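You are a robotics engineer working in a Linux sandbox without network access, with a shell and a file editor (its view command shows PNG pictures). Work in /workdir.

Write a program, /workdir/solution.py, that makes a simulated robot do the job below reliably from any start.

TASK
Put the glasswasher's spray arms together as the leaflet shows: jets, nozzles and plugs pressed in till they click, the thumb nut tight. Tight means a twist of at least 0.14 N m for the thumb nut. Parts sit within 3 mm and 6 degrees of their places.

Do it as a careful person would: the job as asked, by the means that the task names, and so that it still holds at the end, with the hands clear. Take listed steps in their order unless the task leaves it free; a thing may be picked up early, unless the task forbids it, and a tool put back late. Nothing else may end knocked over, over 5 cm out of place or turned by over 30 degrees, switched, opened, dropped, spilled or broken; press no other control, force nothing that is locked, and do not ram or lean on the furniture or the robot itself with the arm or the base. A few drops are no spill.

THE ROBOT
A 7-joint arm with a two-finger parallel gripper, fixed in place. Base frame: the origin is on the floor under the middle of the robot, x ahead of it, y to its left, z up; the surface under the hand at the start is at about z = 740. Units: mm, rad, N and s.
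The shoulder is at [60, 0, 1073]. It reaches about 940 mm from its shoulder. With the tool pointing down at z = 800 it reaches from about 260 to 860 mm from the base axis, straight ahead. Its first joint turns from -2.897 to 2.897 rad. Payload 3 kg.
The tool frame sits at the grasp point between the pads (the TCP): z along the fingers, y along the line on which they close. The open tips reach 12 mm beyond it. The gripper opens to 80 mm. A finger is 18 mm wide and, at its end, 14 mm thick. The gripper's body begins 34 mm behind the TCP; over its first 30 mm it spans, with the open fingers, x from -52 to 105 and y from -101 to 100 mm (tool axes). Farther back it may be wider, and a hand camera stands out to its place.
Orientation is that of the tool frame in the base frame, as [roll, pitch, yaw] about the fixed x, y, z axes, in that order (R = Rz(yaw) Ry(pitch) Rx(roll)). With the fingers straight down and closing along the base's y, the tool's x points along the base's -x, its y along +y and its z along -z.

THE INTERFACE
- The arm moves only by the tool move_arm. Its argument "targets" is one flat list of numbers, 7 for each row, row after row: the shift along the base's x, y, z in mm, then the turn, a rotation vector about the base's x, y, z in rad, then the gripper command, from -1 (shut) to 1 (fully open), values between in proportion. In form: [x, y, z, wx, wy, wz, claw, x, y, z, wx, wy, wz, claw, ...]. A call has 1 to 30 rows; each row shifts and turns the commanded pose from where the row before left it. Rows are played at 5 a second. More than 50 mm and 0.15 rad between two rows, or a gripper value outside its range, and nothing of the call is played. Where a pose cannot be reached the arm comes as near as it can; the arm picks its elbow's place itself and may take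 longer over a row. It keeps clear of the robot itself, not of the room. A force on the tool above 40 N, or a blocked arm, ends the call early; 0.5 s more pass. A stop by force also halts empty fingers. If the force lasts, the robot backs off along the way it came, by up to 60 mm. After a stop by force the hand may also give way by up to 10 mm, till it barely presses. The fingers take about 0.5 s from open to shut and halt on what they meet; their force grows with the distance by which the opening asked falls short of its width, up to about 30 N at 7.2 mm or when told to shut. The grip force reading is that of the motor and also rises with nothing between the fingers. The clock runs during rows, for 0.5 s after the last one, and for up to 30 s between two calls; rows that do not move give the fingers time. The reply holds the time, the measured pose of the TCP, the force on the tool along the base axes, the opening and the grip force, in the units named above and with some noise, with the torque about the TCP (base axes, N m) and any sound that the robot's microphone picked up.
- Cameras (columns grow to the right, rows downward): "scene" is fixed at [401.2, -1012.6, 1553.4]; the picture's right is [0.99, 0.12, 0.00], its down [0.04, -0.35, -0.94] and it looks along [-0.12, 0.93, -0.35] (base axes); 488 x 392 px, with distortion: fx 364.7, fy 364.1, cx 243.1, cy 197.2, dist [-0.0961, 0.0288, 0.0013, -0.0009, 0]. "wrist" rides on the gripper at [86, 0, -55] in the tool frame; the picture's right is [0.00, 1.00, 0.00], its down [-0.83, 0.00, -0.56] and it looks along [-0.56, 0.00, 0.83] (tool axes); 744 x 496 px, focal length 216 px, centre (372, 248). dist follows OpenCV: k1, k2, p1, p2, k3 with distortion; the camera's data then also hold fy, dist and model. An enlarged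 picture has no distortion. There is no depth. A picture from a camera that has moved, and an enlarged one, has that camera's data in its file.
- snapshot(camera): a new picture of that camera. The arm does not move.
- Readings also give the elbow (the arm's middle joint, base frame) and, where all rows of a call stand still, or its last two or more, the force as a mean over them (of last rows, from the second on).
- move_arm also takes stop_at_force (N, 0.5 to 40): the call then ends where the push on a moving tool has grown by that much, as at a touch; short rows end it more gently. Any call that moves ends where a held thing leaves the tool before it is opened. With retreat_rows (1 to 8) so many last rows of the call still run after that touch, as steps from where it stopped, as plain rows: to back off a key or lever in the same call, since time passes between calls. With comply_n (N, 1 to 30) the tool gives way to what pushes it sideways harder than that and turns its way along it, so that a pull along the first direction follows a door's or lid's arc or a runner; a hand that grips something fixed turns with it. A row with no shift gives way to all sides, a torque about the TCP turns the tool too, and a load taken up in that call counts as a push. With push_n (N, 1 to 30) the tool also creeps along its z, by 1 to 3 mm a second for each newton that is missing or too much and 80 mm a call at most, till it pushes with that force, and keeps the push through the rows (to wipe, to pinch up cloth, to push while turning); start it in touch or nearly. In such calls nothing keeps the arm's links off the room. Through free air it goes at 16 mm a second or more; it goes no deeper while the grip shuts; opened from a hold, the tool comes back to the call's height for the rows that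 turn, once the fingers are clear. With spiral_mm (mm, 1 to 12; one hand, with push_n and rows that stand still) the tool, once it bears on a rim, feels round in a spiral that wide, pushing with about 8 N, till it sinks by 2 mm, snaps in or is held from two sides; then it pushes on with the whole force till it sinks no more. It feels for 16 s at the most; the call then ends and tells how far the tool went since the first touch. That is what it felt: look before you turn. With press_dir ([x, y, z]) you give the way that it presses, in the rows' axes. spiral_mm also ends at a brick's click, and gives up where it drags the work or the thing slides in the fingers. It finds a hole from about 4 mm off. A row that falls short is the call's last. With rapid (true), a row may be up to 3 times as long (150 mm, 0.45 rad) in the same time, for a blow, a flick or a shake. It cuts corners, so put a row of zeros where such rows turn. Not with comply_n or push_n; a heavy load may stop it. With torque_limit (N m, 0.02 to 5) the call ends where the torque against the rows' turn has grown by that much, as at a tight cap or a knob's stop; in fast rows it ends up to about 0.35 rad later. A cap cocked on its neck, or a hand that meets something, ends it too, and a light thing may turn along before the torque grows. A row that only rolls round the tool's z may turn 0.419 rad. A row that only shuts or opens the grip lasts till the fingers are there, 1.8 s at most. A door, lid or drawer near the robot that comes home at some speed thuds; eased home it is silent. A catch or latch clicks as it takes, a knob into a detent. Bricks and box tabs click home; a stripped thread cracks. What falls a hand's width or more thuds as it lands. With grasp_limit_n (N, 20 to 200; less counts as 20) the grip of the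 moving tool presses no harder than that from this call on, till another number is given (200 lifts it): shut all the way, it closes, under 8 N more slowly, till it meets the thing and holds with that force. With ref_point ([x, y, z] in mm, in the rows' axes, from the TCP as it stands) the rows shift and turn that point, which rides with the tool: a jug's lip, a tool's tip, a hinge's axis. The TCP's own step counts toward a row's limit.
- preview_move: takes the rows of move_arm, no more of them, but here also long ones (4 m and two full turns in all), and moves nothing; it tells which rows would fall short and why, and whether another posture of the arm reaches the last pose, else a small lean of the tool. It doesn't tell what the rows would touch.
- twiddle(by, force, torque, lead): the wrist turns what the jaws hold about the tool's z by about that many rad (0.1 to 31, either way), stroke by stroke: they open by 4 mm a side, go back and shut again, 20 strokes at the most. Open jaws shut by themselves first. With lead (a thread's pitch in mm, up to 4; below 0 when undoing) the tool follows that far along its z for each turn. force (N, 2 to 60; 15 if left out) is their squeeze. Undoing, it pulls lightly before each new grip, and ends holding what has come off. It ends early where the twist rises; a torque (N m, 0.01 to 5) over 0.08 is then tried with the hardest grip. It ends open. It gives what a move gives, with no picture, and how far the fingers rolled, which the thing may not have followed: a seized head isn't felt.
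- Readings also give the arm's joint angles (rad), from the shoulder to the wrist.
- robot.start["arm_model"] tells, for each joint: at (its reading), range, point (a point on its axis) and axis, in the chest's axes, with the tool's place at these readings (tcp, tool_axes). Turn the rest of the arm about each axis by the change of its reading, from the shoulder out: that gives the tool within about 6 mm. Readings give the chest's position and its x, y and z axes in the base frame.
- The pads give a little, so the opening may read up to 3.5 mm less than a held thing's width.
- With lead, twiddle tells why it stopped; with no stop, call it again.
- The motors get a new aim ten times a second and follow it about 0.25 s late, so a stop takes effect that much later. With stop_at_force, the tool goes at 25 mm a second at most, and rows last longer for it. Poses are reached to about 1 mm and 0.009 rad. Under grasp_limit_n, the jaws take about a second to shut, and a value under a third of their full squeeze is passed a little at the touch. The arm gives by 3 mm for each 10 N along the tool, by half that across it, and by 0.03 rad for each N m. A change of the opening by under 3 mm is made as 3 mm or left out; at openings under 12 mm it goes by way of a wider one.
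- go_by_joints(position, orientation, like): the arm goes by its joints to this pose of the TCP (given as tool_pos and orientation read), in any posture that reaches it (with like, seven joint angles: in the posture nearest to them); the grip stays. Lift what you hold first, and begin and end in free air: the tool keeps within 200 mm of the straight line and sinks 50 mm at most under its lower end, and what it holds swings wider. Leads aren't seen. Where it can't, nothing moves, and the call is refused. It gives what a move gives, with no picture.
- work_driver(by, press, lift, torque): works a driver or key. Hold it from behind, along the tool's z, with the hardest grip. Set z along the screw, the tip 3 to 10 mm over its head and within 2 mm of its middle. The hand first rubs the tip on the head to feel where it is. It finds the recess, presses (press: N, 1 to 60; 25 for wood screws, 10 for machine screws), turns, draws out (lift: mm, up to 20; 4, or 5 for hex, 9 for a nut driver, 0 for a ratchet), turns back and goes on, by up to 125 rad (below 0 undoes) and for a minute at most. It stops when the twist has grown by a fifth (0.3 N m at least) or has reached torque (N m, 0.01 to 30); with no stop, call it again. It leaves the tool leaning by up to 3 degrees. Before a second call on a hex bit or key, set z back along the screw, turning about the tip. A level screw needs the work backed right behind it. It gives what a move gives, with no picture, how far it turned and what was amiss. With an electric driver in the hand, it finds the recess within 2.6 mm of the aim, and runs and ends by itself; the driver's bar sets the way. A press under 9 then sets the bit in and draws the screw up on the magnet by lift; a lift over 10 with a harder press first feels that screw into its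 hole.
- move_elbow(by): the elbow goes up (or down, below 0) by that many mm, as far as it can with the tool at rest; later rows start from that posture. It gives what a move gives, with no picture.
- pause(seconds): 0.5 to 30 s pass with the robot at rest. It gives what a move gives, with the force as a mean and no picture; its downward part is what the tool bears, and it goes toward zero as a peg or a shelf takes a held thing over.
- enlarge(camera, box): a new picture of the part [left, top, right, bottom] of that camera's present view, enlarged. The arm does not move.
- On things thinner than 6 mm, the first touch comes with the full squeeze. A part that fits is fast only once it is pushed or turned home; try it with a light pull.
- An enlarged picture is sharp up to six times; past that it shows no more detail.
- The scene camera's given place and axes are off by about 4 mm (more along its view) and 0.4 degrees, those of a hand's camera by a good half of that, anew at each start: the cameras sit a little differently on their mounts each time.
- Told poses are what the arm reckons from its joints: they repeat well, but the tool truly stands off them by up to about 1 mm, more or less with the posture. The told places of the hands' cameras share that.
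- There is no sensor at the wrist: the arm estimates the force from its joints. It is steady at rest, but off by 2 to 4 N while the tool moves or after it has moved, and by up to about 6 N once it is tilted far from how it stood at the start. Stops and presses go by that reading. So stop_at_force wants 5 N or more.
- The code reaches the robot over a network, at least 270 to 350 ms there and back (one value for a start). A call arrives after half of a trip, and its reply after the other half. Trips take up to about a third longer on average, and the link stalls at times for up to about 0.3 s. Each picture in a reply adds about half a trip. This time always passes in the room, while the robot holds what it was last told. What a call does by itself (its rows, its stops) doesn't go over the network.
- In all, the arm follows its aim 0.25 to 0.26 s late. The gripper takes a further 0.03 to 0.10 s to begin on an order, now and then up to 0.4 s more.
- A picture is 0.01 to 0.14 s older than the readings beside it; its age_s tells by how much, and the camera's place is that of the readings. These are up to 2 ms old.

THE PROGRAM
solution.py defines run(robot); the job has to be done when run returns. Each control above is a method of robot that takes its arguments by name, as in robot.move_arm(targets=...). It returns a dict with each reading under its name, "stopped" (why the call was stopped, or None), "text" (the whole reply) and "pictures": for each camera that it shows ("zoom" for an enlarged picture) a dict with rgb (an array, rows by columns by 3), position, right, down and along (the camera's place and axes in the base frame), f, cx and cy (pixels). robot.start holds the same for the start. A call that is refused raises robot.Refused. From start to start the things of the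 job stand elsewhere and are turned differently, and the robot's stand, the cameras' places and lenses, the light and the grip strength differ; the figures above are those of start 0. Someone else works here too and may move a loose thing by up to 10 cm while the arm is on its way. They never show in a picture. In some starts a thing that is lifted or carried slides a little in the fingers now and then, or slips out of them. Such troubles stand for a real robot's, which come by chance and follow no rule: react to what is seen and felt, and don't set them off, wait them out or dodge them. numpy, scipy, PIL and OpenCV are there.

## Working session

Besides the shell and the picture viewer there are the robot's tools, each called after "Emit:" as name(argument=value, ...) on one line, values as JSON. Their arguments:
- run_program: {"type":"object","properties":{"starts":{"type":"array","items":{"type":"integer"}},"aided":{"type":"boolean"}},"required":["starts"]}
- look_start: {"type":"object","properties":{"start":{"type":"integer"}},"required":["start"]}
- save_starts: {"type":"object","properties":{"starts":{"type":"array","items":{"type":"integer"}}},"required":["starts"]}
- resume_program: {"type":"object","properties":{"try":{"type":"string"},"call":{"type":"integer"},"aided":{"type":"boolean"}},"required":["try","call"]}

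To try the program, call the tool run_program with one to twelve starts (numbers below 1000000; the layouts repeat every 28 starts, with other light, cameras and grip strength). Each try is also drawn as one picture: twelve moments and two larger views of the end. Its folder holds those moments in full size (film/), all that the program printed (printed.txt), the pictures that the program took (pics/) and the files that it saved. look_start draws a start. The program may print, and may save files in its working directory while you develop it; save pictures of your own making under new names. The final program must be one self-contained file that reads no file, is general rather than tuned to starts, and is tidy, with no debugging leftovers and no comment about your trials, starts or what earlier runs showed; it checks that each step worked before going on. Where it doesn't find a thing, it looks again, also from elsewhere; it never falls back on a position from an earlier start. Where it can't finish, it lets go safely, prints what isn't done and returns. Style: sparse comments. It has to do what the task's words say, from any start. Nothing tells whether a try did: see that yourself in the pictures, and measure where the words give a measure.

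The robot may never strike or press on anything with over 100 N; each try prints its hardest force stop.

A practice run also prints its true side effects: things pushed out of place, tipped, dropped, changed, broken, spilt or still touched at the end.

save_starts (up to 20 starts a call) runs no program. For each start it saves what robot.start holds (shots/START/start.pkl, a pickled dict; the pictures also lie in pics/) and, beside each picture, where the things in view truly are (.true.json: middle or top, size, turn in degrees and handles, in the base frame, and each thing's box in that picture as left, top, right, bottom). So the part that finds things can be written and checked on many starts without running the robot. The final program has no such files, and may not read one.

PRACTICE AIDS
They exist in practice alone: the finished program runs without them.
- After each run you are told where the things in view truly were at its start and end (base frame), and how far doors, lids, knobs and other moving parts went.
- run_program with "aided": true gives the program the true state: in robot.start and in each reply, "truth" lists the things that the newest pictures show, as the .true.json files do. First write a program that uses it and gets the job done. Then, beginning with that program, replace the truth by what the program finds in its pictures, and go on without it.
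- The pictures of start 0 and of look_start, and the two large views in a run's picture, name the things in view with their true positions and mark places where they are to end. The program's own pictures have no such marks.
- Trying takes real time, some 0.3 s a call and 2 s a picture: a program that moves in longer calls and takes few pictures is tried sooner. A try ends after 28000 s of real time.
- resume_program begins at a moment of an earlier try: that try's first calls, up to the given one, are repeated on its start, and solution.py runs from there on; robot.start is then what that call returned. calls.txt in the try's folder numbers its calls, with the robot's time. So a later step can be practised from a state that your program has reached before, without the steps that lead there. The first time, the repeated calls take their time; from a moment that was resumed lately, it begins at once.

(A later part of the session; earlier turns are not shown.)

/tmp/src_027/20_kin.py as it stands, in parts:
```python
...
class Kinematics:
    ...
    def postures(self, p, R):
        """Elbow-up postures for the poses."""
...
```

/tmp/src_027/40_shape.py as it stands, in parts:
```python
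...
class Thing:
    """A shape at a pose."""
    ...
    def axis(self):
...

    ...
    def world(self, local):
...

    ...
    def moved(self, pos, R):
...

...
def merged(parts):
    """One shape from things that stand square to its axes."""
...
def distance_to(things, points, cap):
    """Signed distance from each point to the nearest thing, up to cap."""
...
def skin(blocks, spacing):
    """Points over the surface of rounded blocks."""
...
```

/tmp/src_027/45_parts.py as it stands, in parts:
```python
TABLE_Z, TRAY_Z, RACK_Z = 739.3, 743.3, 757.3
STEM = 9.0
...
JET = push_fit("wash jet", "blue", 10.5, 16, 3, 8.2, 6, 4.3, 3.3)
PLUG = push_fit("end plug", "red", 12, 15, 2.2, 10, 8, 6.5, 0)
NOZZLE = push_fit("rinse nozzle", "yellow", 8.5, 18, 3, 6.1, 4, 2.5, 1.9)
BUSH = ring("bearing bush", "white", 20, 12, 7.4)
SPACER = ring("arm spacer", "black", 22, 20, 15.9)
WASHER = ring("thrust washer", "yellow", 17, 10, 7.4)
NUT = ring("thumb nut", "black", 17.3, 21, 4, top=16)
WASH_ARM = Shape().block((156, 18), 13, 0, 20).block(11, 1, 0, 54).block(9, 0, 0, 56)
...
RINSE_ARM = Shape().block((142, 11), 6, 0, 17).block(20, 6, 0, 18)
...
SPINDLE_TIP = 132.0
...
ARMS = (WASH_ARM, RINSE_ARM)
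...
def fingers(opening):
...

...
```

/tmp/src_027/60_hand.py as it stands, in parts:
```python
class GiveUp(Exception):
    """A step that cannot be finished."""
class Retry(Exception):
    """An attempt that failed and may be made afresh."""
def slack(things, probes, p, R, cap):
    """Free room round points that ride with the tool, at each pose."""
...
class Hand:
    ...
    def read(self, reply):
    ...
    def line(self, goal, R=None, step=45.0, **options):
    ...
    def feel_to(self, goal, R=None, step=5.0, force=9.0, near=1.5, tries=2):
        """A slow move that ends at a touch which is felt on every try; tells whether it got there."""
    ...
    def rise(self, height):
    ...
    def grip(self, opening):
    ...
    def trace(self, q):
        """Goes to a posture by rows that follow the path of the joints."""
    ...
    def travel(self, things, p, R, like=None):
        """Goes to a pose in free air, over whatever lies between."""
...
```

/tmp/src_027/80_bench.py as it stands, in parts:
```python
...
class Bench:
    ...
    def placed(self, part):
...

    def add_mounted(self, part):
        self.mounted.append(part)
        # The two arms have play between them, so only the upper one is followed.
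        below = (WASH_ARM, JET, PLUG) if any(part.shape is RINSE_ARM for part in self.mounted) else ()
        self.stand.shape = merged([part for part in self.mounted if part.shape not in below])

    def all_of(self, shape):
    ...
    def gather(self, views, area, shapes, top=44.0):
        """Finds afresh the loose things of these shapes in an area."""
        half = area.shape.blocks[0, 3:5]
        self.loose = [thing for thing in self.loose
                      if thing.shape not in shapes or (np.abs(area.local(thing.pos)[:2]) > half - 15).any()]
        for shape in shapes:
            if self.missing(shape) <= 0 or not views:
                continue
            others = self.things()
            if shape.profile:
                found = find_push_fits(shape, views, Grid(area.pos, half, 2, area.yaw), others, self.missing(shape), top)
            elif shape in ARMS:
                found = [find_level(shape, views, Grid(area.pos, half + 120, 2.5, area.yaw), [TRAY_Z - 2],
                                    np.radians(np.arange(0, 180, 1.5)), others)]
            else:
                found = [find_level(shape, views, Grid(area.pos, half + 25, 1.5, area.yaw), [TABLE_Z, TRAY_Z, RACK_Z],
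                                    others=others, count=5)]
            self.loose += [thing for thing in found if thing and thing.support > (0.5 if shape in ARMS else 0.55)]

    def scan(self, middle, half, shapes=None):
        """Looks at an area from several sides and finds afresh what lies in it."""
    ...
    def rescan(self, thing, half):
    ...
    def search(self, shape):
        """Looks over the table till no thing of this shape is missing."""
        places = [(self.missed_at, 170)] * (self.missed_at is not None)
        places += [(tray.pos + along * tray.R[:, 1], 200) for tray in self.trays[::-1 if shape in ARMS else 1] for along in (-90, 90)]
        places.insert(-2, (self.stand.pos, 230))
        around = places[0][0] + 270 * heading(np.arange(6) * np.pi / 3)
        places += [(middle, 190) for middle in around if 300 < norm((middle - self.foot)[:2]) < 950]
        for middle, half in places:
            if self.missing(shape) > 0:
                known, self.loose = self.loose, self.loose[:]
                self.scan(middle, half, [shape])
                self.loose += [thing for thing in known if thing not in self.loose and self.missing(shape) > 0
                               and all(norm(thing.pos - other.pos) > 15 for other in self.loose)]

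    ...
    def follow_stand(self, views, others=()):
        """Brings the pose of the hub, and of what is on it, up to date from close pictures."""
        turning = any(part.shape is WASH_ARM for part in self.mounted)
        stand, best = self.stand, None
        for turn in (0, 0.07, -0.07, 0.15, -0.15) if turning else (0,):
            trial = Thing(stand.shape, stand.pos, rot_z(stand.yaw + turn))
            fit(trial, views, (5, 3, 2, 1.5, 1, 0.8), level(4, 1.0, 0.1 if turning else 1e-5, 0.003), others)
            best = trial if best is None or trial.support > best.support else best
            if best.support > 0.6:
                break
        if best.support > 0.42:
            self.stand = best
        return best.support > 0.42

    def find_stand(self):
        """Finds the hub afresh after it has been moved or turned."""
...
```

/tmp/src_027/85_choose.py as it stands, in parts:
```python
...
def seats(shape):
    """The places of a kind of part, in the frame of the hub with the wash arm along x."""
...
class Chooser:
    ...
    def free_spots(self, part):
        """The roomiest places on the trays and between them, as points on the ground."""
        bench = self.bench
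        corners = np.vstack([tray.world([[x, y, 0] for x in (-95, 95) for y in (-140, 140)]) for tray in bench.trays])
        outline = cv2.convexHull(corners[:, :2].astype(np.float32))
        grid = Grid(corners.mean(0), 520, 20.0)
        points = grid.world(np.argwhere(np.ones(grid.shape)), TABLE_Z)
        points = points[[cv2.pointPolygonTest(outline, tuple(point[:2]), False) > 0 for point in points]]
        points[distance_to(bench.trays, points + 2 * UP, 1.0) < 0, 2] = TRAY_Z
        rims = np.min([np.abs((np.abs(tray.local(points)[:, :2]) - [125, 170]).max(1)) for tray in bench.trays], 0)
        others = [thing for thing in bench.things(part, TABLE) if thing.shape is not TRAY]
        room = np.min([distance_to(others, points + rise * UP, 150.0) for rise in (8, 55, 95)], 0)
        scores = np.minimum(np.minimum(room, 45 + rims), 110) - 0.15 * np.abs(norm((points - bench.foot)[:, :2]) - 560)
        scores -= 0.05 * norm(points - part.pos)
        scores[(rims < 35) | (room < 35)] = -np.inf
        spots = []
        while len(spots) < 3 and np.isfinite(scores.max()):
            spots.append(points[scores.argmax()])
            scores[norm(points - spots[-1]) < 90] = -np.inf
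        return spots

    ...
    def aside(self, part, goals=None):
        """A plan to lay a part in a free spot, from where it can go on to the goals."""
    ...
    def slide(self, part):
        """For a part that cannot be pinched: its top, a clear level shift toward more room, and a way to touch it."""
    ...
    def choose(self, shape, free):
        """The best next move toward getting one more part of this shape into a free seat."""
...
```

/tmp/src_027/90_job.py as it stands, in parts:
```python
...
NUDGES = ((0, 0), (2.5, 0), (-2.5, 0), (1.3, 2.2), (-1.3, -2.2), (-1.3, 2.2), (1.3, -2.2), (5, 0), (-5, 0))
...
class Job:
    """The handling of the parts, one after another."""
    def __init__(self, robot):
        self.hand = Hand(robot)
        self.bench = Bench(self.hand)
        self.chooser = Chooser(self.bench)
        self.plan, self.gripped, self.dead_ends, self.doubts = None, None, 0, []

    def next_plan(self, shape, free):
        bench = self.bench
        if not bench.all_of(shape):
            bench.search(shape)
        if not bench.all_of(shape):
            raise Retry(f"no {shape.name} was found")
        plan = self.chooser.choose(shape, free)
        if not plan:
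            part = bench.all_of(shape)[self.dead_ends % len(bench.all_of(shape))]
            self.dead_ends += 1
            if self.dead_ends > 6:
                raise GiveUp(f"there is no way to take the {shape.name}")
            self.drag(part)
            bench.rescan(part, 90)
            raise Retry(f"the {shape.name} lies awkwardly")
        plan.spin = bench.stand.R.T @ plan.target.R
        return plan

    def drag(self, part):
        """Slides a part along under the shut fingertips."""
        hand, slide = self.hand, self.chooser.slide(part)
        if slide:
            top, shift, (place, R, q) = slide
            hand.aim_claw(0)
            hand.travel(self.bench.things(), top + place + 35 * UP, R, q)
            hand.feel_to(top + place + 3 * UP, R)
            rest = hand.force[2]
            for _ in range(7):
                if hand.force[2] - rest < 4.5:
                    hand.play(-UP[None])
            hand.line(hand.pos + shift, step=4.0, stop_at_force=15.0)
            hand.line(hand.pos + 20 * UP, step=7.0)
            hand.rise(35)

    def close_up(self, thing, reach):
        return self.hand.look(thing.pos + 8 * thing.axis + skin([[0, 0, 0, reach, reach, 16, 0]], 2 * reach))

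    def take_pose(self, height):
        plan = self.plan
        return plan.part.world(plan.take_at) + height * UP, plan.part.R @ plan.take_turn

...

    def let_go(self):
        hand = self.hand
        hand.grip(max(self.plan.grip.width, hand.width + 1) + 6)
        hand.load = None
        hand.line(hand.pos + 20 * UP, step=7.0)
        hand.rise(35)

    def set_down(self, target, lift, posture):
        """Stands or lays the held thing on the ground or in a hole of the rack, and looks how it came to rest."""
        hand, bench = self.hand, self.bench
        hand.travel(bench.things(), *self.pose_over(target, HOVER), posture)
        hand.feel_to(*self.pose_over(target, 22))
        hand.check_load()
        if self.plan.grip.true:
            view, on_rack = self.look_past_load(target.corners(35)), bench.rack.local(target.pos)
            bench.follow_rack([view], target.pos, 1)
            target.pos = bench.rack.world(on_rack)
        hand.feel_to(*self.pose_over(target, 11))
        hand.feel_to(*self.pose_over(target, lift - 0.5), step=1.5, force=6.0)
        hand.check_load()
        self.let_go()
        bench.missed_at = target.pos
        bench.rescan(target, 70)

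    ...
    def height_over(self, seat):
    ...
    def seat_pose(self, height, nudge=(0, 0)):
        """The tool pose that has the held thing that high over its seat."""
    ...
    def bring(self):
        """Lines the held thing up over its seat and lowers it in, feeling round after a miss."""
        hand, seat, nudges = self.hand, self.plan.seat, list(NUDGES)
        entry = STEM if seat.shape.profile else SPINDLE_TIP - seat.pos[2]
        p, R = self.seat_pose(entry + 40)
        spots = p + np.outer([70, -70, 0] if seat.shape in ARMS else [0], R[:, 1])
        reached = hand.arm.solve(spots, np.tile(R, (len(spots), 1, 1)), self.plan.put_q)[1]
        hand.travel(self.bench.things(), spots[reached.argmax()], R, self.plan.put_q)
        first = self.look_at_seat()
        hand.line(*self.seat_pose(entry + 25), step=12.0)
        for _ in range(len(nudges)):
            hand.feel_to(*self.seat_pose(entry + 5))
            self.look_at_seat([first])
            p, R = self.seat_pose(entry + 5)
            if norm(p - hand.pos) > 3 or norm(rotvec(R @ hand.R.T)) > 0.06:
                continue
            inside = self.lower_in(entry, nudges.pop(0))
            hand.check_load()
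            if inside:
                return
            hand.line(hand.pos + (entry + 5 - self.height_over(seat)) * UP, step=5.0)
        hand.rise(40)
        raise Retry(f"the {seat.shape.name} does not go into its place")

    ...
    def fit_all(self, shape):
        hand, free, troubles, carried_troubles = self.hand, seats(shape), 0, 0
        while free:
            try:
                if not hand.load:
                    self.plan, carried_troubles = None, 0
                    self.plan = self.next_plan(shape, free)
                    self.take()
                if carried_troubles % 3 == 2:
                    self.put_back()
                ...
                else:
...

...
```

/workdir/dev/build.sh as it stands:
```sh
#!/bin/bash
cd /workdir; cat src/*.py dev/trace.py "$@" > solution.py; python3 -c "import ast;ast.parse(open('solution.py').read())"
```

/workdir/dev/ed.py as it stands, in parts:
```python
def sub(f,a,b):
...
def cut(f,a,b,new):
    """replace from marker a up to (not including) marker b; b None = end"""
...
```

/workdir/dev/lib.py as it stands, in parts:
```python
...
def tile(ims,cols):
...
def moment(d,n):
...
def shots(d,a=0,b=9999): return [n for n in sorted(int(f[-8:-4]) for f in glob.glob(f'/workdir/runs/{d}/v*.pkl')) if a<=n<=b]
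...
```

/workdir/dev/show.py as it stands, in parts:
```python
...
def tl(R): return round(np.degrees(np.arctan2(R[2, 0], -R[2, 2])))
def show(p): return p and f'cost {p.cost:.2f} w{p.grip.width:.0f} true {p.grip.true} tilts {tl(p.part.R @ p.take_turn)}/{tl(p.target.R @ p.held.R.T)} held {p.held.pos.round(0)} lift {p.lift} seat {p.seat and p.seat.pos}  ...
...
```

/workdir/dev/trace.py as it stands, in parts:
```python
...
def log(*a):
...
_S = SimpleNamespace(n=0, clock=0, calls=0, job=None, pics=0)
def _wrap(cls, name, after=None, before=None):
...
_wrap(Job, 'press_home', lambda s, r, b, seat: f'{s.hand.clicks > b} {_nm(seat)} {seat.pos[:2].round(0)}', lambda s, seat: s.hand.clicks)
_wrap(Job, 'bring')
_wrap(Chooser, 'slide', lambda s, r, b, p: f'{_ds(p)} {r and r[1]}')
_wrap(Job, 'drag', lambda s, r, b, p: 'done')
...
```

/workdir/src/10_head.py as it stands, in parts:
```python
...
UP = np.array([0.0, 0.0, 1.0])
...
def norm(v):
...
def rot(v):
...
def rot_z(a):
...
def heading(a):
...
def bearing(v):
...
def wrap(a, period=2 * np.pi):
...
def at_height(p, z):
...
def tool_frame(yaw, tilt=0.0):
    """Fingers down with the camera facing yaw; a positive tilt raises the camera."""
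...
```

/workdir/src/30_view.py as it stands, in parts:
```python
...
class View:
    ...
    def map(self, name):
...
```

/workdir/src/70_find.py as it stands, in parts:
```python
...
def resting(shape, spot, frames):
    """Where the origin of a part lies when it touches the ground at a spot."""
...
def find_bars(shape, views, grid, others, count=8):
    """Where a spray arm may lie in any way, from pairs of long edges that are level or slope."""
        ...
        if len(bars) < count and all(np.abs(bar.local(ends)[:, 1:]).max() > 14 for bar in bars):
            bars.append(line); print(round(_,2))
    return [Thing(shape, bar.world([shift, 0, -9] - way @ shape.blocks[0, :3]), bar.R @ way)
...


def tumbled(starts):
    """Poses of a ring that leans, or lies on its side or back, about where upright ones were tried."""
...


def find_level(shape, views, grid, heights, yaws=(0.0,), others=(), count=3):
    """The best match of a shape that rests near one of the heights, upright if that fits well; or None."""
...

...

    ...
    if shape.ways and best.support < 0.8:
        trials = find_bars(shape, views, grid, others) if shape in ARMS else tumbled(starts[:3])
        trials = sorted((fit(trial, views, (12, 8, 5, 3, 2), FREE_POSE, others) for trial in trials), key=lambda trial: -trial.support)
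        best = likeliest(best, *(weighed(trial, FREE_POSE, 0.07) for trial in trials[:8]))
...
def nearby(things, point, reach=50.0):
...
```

```bash
cd /workdir; python3 - <<'E'
import sys; sys.path.insert(0,'dev')
from ed import *
sub('70_find.py','; print(round(_,2))','')
sub('80_bench.py','''            self.loose += [thing for thing in found if thing and thing.support > (0.5 if shape in ARMS else 0.55)]
''','''            self.loose += [thing for thing in found if thing and thing.support > (
                0.55 if shape not in ARMS else 0.5 if thing.axis[2] > 0.95 else 0.68)]
''')
E
export OMP_NUM_THREADS=1; (python3 /tmp/t1.py "[('027_start73',350,408),('027_start73',440,470)]" > /tmp/a.txt 2>&1 & python3 /tmp/t1.py "[('026_start55',360,440)]" > /tmp/b.txt 2>&1; wait); cat /tmp/a.txt /tmp/b.txt
```

```text
027_start73 358 [-44. 573. 943.] 4 arm [-75. 581. 814.] ax[-0.16 -0.47  0.87] yaw72 s0.85 26s
027_start73 374 [-215.  367.  761.] 4 None 26s
027_start73 382 [-215.  367.  761.] 4 arm [-329.  498.  738.] ax[-0. -0.  1.] yaw101 s0.38 26s
027_start73 390 [-210.  452.  739.] 4 arm [-75. 581. 813.] ax[-0.17 -0.47  0.87] yaw72 s0.83 32s
027_start73 398 [-243.  629.  739.] 4 arm [-378.  882.  834.] ax[-0.03 -0.44 -0.9 ] yaw88 s0.52 27s
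027_start73 406 [ 60. 544. 739.] 4 arm [303. 533. 739.] ax[-0. -0.  1.] yaw88 s0.40 32s
027_start73 444 [-80. 601. 761.] 4 arm [-75. 581. 814.] ax[-0.18 -0.46  0.87] yaw72 s0.85 26s
027_start73 452 [-350.  601.  761.] 4 arm [-139.  582.  774.] ax[-0.6   0.01 -0.8 ] yaw85 s0.39 26s
027_start73 454 [-485.  367.  761.] 4 arm [-545.  369.  819.] ax[ 0.84 -0.05 -0.55] yaw65 s0.51 25s
027_start73 454 [-350.  133.  761.] 4 arm [-551.  293.  793.] ax[-0.94  0.34  0.  ] yaw70 s0.56 24s
027_start73 463 [-215.  367.  761.] 4 arm [-433.  218.  827.] ax[-0.88  0.48  0.  ] yaw61 s0.52 22s
026_start55 370 [100. 686. 942.] 4 arm [200. 629. 756.] ax[ 0.11 -0.22 -0.97] yaw22 s0.38 29s
026_start55 383 [214. 633. 740.] 4 arm [214. 635. 763.] ax[ 0.35 -0.93 -0.01] yaw21 s0.79 45s
026_start55 391 [213. 640. 738.] 4 arm [214. 635. 763.] ax[ 0.35 -0.93 -0.01] yaw21 s0.79 43s
026_start55 399 [212. 639. 738.] 4 arm [214. 635. 763.] ax[ 0.35 -0.94 -0.01] yaw21 s0.79 39s
026_start55 407 [208. 638. 738.] 4 arm [214. 635. 763.] ax[ 0.35 -0.94 -0.02] yaw21 s0.78 38s
026_start55 415 [212. 639. 738.] 4 arm [214. 635. 763.] ax[ 0.35 -0.93 -0.01] yaw21 s0.79 39s
026_start55 423 [208. 638. 738.] 4 arm [214. 635. 764.] ax[ 0.35 -0.93 -0.01] yaw21 s0.79 40s
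026_start55 431 [212. 639. 738.] 4 arm [214. 635. 763.] ax[ 0.36 -0.93 -0.01] yaw21 s0.79 38s
026_start55 439 [209. 638. 738.] 4 arm [215. 635. 763.] ax[ 0.35 -0.94 -0.01] yaw21 s0.79 38s
```

```bash
cd /workdir; python3 - <<'E'
import sys; sys.path.insert(0,'dev')
from ed import *
cut('70_find.py','def tumbled(starts):','def find_level(','''def tumbled(start):
    """Poses of a thing that leans, or lies on its side or back, about where an upright one was tried."""
    shape = start.shape
    return [Thing(shape, resting(shape, start.pos, [R])[0] - at_height(R @ shape.blocks[0, :3], 0), R)
            for R in start.R @ np.array(shape.ways)]


''')
sub('70_find.py','''        trials = find_bars(shape, views, grid, others) if shape in ARMS else tumbled(starts[:3])
''','''        trials = sum(map(tumbled, starts[:3]), find_bars(shape, views, grid, others) if shape in ARMS else [])
''')
E
cat > /tmp/t3.py <<'E'
exec(open('/workdir/dev/show.py').read().split("if __name__")[0])
d=sys.argv[1]; mode=sys.argv[2]
n=[k for k in shots(d)][-1]
J,v=moment(d,n); B=J.bench; C=J.chooser
B.loose=[]; B.mounted=B.mounted[:1]
for s in (BUSH,WASH_ARM,JET,PLUG)+((SPACER,RINSE_ARM,NOZZLE) if mode!='one' else ()):
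    for t in seats(s)[:3 if s is NOZZLE else 9]:
        if mode=='par' and s in (RINSE_ARM,NOZZLE): t=t.moved(np.zeros(3),rot_z(np.pi/2))
        B.add_mounted(t)
rng=np.random.default_rng(1); shape=JET if mode=='one' else NOZZLE
out=bearing(B.stand.pos-B.foot)
for r in (36,50,62,85,105,130):
  row=[]
  for a in np.radians([0,60,120,180,240,300]):
    floor=TABLE_Z+(13 if r<70 else 0); R=rot_z(rng.uniform(0,6.28))@rot([0,np.pi/2,0]) if rng.random()<.7 else np.eye(3)
    T=Thing(shape,resting(shape,at_height(B.stand.pos+r*heading(out+a),floor),[R])[0],R); B.loose=[T]
    B.stand.R=rot_z(out+a+(np.pi/4 if mode=='x' else np.pi/2))
    p=C.aside(T); row.append(f'{p.cost:.1f}/{tl(p.part.R@p.take_turn)}' if p else 'slide' if C.slide(T) else '-')
  print(mode,r,row,flush=True)
E
export OMP_NUM_THREADS=1; (python3 /tmp/t3.py 027_start69 one > /tmp/a.txt 2>&1 & python3 /tmp/t3.py 027_start69 par > /tmp/b.txt 2>&1; wait); cat /tmp/a.txt /tmp/b.txt;  python3 /tmp/t3.py 027_start69 x
```

```text
one 36 ['-', '2.8/15', '2.3/46', '1.0/-38', '2.8/46', '2.5/46']
one 50 ['1.7/7', '2.4/-17', '1.2/-17', '1.4/-17', '1.1/-17', '1.1/-17']
one 62 ['-', '1.6/-17', '0.4/60', '0.8/-38', '0.9/-17', '0.9/-17']
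one 85 ['slide', '0.9/0', '0.6/0', '0.6/0', '0.6/0', '0.6/0']
one 105 ['-', '0.7/0', '0.1/7', '0.5/0', '0.2/22', '0.8/0']
one 130 ['-', '0.6/0', '0.5/0', '0.6/0', '0.5/0', '0.1/-8']
par 36 ['-', '-', '3.1/46', '1.4/-38', '-', '3.1/46']
par 50 ['-', '2.8/34', '1.6/46', '5.1/34', '1.6/46', '1.0/-38']
par 62 ['-', '1.7/34', '0.3/60', '0.8/-38', '1.4/-17', '1.7/-17']
par 85 ['-', '1.0/0', '0.7/0', '0.7/0', '0.8/0', '0.7/0']
par 105 ['-', '0.7/0', '0.1/15', '0.5/0', '0.2/22', '1.3/0']
par 130 ['-', '0.6/0', '0.6/0', '0.5/0', '0.5/0', '0.1/0']
x 36 ['-', '-', '-', '-', '-', '-']
x 50 ['-', '-', '-', '-', '-', '-']
x 62 ['-', '-', '-', '-', '-', '-']
x 85 ['-', '-', '-', '-', '-', '-']
x 105 ['-', '-', '2.1/46', '3.6/34', '3.0/46', '-']
x 130 ['-', '-', '0.9/17', '0.9/17', '0.9/17', '-']
```

```bash
cd /workdir; python3 - <<'E'
import sys; sys.path.insert(0,'dev')
from ed import *
cut('90_job.py','    def next_plan(self, shape, free):','    def drag(self, part):','''    def next_plan(self, shape, free):
        bench, plan = self.bench, None
        if not bench.all_of(shape):
            bench.search(shape)
        parts = bench.all_of(shape)
        if parts and not bench.covered(shape, 120):
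            self.spread_arms()
            plan = self.chooser.choose(shape, free)
        if not plan and bench.covered(shape, 240):
            plan = self.uncover(bench.covered(shape, 240)[0])
        if plan:
            plan.spin = bench.stand.R.T @ plan.target.R
            return plan
        self.dead_ends += 1 if parts else 2
        if self.dead_ends > 6:
            raise GiveUp(f"there is no way to take the {shape.name}" if parts else f"no {shape.name} was found")
        if bench.all_of(shape):
            part = bench.all_of(shape)[self.dead_ends % len(bench.all_of(shape))]
            self.drag(part)
            bench.rescan(part, 90)
        elif bench.carries(WASH_ARM):
            self.turn_arms(0.8)
        raise Retry(f"the {shape.name} cannot be got at")

    def turn_arms(self, by, upper_alone=False):
        """Turns the arms on the spindle, or lifts the rinse arm off the square sleeve and sets it on again turned."""
        hand, bench = self.hand, self.bench
        top = (bench.carries(RINSE_ARM) or bench.carries(WASH_ARM))[0]
        moving = [top, *bench.carries(NOZZLE)] if upper_alone else bench.mounted[1:]
        if not bench.free_to_turn(moving, by):
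            return
        width, middle = top.shape.handle[1], 104.5 * UP
        frames = tool_frame(top.yaw + np.array([0, np.pi]))
        q = hand.arm.postures(np.tile(bench.stand.world(middle), (2, 1)), rot_z(bench.stand.yaw + by / 2) @ frames)[0]
        k = np.abs(q[:, 6]).argmin()
        hand.travel(bench.things(), bench.stand.world(middle) + 55 * UP, bench.stand.R @ frames[k], q[k])
        hand.grip(width + 14)
        if not bench.follow_stand([self.close_up(bench.placed(top), 110)]):
            bench.find_stand()
            raise Retry("the hub was moved")
        p, R = bench.stand.world(middle), rot_z(bench.stand.yaw) @ frames[k]
        if not hand.feel_to(p, R, step=4.0):
            raise Retry("the fingers met something")
        hand.grip(0)
        if upper_alone:
            hand.line(p + 20 * UP, step=3.0)
            for nudge in NUDGES:
                hand.line(p + 20 * UP + 0.5 * np.r_[nudge, 0], rot_z(by) @ R)
                if hand.feel_to(at_height(hand.pos, p[2] + 1), step=1.5, near=3.0):
                    break
            bench.turn_mounted(moving, by)
        else:
            hand.line(p, rot_z(by) @ R)
            bench.stand.R, self.turned_by = rot_z(by) @ bench.stand.R, wrap(self.turned_by + by, np.pi)
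        hand.grip(width + 14)
        hand.rise(55)

    def uncover(self, part):
        """Swings both arms to one side of a part beneath them, and gives a plan to take it out."""
        bench = self.bench
        if any(abs(wrap(upper.yaw, np.pi)) > 1 for upper in bench.carries(RINSE_ARM)):
            self.turn_arms(np.pi / 2, upper_alone=True)
        by = wrap(bearing(part.pos - bench.stand.pos) + np.pi / 2 - bench.stand.yaw, np.pi)
        if abs(by) > 0.15:
            self.turn_arms(by)
        bench.rescan(part, 80)
        return next(filter(None, map(self.chooser.aside, bench.covered(part.shape, 240))), None)

    def spread_arms(self):
        """Turns the arms back, and sets the rinse arm crosswise again."""
        if abs(self.turned_by) > 0.1:
            self.turn_arms(-self.turned_by)
        if any(abs(wrap(upper.yaw, np.pi)) < 1 for upper in self.bench.carries(RINSE_ARM)):
            self.turn_arms(-np.pi / 2, upper_alone=True)

''')
sub('90_job.py','''        self.plan, self.gripped, self.dead_ends, self.doubts = None, None, 0, []
''','''        self.plan, self.gripped, self.dead_ends, self.turned_by, self.doubts = None, None, 0, 0.0, []
''')
cut('90_job.py','    def let_go(self):','    def set_down(','''    def let_go(self):
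        """Opens as wide as there is room, and lifts the hand off without taking anything along."""
        hand = self.hand
        openings = max(self.plan.grip.width, hand.width + 1) + np.array([6, 10, 14, 18])
        things = nearby(self.bench.things(), hand.pos, 70)
        rooms = [slack(things, skin(fingers(wide).blocks, 3.5), hand.pos[None], hand.R[None], 3.0)[0] for wide in openings]
        hand.grip(openings[np.minimum.accumulate(rooms) > rooms[0] - 0.3].max())
        hand.load, start = None, hand.pos
        if not hand.feel_to(start + 18 * UP, near=5.0, tries=1):
            hand.line(start, step=3.0)
            hand.grip(hand.width + 10)
            hand.line(start + 18 * UP, step=5.0)
        hand.rise(37)

''')
sub('90_job.py','''            if inside:
                return
''','''            if inside and self.height_over(seat) < -2:
                hand.line(hand.pos - (self.height_over(seat) + 1) * UP, step=2.0)
            if inside:
                return
''')
sub('90_job.py','''                    self.plan = self.next_plan(shape, free)
''','''                    self.plan = self.next_plan(shape, free)
''')
sub('80_bench.py','''    def add_mounted(self, part):
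        self.mounted.append(part)
        # The two arms have play between them, so only the upper one is followed.
        below = (WASH_ARM, JET, PLUG) if any(part.shape is RINSE_ARM for part in self.mounted) else ()
        self.stand.shape = merged([part for part in self.mounted if part.shape not in below])
''','''    def carries(self, shape):
        return [part for part in self.mounted if part.shape is shape]

    def add_mounted(self, *parts):
        self.mounted += parts
        # The two arms have play between them, so only the upper one is followed.
        below = (WASH_ARM, JET, PLUG) if self.carries(RINSE_ARM) else ()
        self.stand.shape = merged([part for part in self.mounted if part.shape not in below])

    def turn_mounted(self, parts, by):
        self.mounted = [part for part in self.mounted if part not in parts]
        self.add_mounted(*(part.moved(np.zeros(3), rot_z(by)) for part in parts))

    def free_to_turn(self, parts, by):
        corners = np.vstack([part.corners() for part in parts if part.shape in ARMS])
        swept = self.stand.world(rot_z(np.linspace(0, by, 16)) @ corners.T).transpose(0, 2, 1) if False else self.stand.world(corners @ rot_z(-np.linspace(0, by, 16)))
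        return distance_to(self.fixtures + self.loose, swept, 10.0).min() > 3

    def covered(self, shape, reach):
        """The small loose parts of a shape that lie below the mounted arms, within reach of the spindle."""
        return [part for part in self.all_of(shape) if shape not in ARMS and self.carries(WASH_ARM)
                and part.pos[2] < TABLE_Z + 45 and norm((part.pos - self.stand.pos)[:2]) < reach]
''')
sub('80_bench.py',"self.stand.world(rot_z(np.linspace(0, by, 16)) @ corners.T).transpose(0, 2, 1) if False else ","")
sub('80_bench.py','''        turning = any(part.shape is WASH_ARM for part in self.mounted)
        stand, best = self.stand, None
''','''        stand, turning, best = self.stand, self.carries(WASH_ARM), None
''')
sub('80_bench.py','''        turning = any(part.shape is WASH_ARM for part in self.mounted)
        yaws = self.stand.yaw + (np.radians(np.arange(-90, 90, 2)) if turning else np.zeros(1))
''','''        yaws = self.stand.yaw + (np.radians(np.arange(-90, 90, 2)) if self.carries(WASH_ARM) else np.zeros(1))
''')
sub('80_bench.py','''        places.insert(-2, (self.stand.pos, 230))
''','''        places.insert(-2, (self.stand.pos, 230))
        if norm((places[0][0] - self.stand.pos)[:2]) < 260:
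            places.insert(1, (self.stand.pos, 95))
''')
sub('85_choose.py','''        scores -= 0.05 * norm(points - part.pos)
''','''        scores -= 0.1 * norm(points - part.pos) + 0.5 * np.maximum(210 - norm(points - bench.stand.pos), 0)
''')
sub('/workdir/dev/trace.py',"_wrap(Job, 'bring')","_wrap(Job, 'bring')\n_wrap(Job, 'turn_arms', lambda s, r, b, by, **k: f'{by:.2f} {k} yaw {s.bench.stand.yaw:.2f}')")
E
sed -n 60,151p src/40_shape.py
```

```text
        chosen = wanted(self.edges[:, 0])
        self.edges, self.creases = self.edges[chosen], self.creases[chosen]
        return self


class Thing:
    """A shape at a pose."""

    def __init__(self, shape, pos, R=None):
        self.shape, self.pos = shape, np.array(pos, float)
        self.R = np.eye(3) if R is None else np.array(R)
        self.support, self.views = 0.0, []

    @property
    def axis(self):
        return self.R[:, 2]

    @property
    def yaw(self):
        return bearing(self.R[:, 0])

    def world(self, local):
        return self.pos + np.asarray(local, float) @ self.R.T

    def local(self, points):
        return (points - self.pos) @ self.R

    def moved(self, pos, R):
        return Thing(self.shape, pos + R @ self.pos, R @ self.R)

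    def copy(self):
        return Thing(self.shape, self.pos, self.R)

    def corners(self, margin=0.0):
        signs = np.array([[x, y, z] for x in (-1, 1) for y in (-1, 1) for z in (-1, 1)])
        blocks = self.shape.blocks[:, None]
        return self.world(blocks[..., :3] + signs * (blocks[..., 3:6] + margin)).reshape(-1, 3)

    def distance(self, points):
        local = self.local(points).astype(np.float32)
        best = np.full(local.shape[:-1], np.inf, np.float32)
        for x, y, z, hx, hy, hz, radius in self.shape.blocks.tolist():
            dx, dy = np.abs(local[..., 0] - x) - (hx - radius), np.abs(local[..., 1] - y) - (hy - radius)
            side = np.hypot(np.maximum(dx, 0), np.maximum(dy, 0)) + np.minimum(np.maximum(dx, dy), 0) - radius
            dz = np.abs(local[..., 2] - z) - hz
            best = np.minimum(best, np.hypot(np.maximum(side, 0), np.maximum(dz, 0))
                              + np.minimum(np.maximum(side, dz), 0))
        return best


def merged(parts):
    """One shape from things that stand square to its axes."""
    shape = Shape()
    for part in parts:
        blocks, edges = part.shape.blocks.copy(), part.shape.edges @ part.R.T
        blocks[:, :3], blocks[:, 3:6] = part.world(blocks[:, :3]), blocks[:, 3:6] @ np.abs(part.R.T)
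        edges[:, 0] += part.pos
        shape.blocks, shape.edges = np.vstack([shape.blocks, blocks]), np.concatenate([shape.edges, edges])
        shape.creases = np.r_[shape.creases, part.shape.creases]
    return shape


def distance_to(things, points, cap):
    """Signed distance from each point to the nearest thing, up to cap."""
    flat = points.reshape(-1, 3)
    best = np.full(len(flat), cap, np.float32)
    low, high = flat.min(0, initial=1e9), flat.max(0, initial=-1e9)
    for thing in things:
        corners = thing.corners()
        start, end = corners.min(0) - cap, corners.max(0) + cap
        if (start < high).all() and (end > low).all():
            near = np.flatnonzero(flat[:, 2] < end[2])
            near = near[((flat[near] > start) & (flat[near] < end)).all(1)]
            best[near] = np.minimum(best[near], thing.distance(flat[near]))
    return best.reshape(points.shape[:-1])


def skin(blocks, spacing):
    """Points over the surface of rounded blocks."""
    found = []
    for *middle, hx, hy, hz, radius in blocks:
        half = np.array([hx, hy, hz])
        lines = [np.linspace(-h, h, int(np.ceil(2 * h / spacing)) + 1) for h in half]
        points = np.stack(np.meshgrid(*lines), -1).reshape(-1, 3)
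        points = points[(np.abs(points) > half - 1e-6).any(1)]
        core = np.clip(points[:, :2], radius - half[:2], half[:2] - radius)
        out = points[:, :2] - core
        points[:, :2] = core + unit(out) * np.minimum(norm(out), radius)[:, None]
        found.append(points + middle)
    return np.vstack(found)
```

```bash
cd /workdir; cat > /tmp/x2.py <<'E'

ORDER = (BUSH, WASH_ARM, JET, SPACER, RINSE_ARM, NOZZLE, WASHER, NUT)
_seats = seats
def seats(shape):
    s = _seats(shape)
    return s[1:3] if shape.profile else s
_D = SimpleNamespace(todo=None, rng=None)
_bring = Job.bring
def _b2(self):
    hand, shape = self.hand, self.plan.seat.shape
    if _D.todo is None:
        _D.rng = np.random.default_rng(int(abs(hand.robot.start['tool_pos'][0]) * 10))
        _D.todo = [[JET, NOZZLE], [WASH_ARM, WASHER], [RINSE_ARM, NOZZLE], [SPACER, NUT]][_D.rng.integers(4)]
        log('DROPS', [s.name for s in _D.todo])
    if shape in _D.todo:
        _D.todo.remove(shape)
        p, R = self.seat_pose((STEM if shape.profile else SPINDLE_TIP - self.plan.seat.pos[2]) + 40)
        st = self.bench.stand.pos
        a = bearing(self.bench.foot - st) + _D.rng.uniform(-1.7, 1.7)
        p = at_height(st, max(p[2], 895)) + _D.rng.uniform(45, 95) * heading(a)
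        hand.travel(self.bench.things(), p, R)
        hand.lost_at = hand.pos
        hand.grip(hand.width + 12); hand.grip(0)
        log('[%d] DROPPED' % _S.calls, shape.name, hand.pos - st)
        raise Retry('test drop')
    return _bring(self)
Job.bring = _b2
E
dev/build.sh /tmp/x2.py
```

```text
(no output)
```

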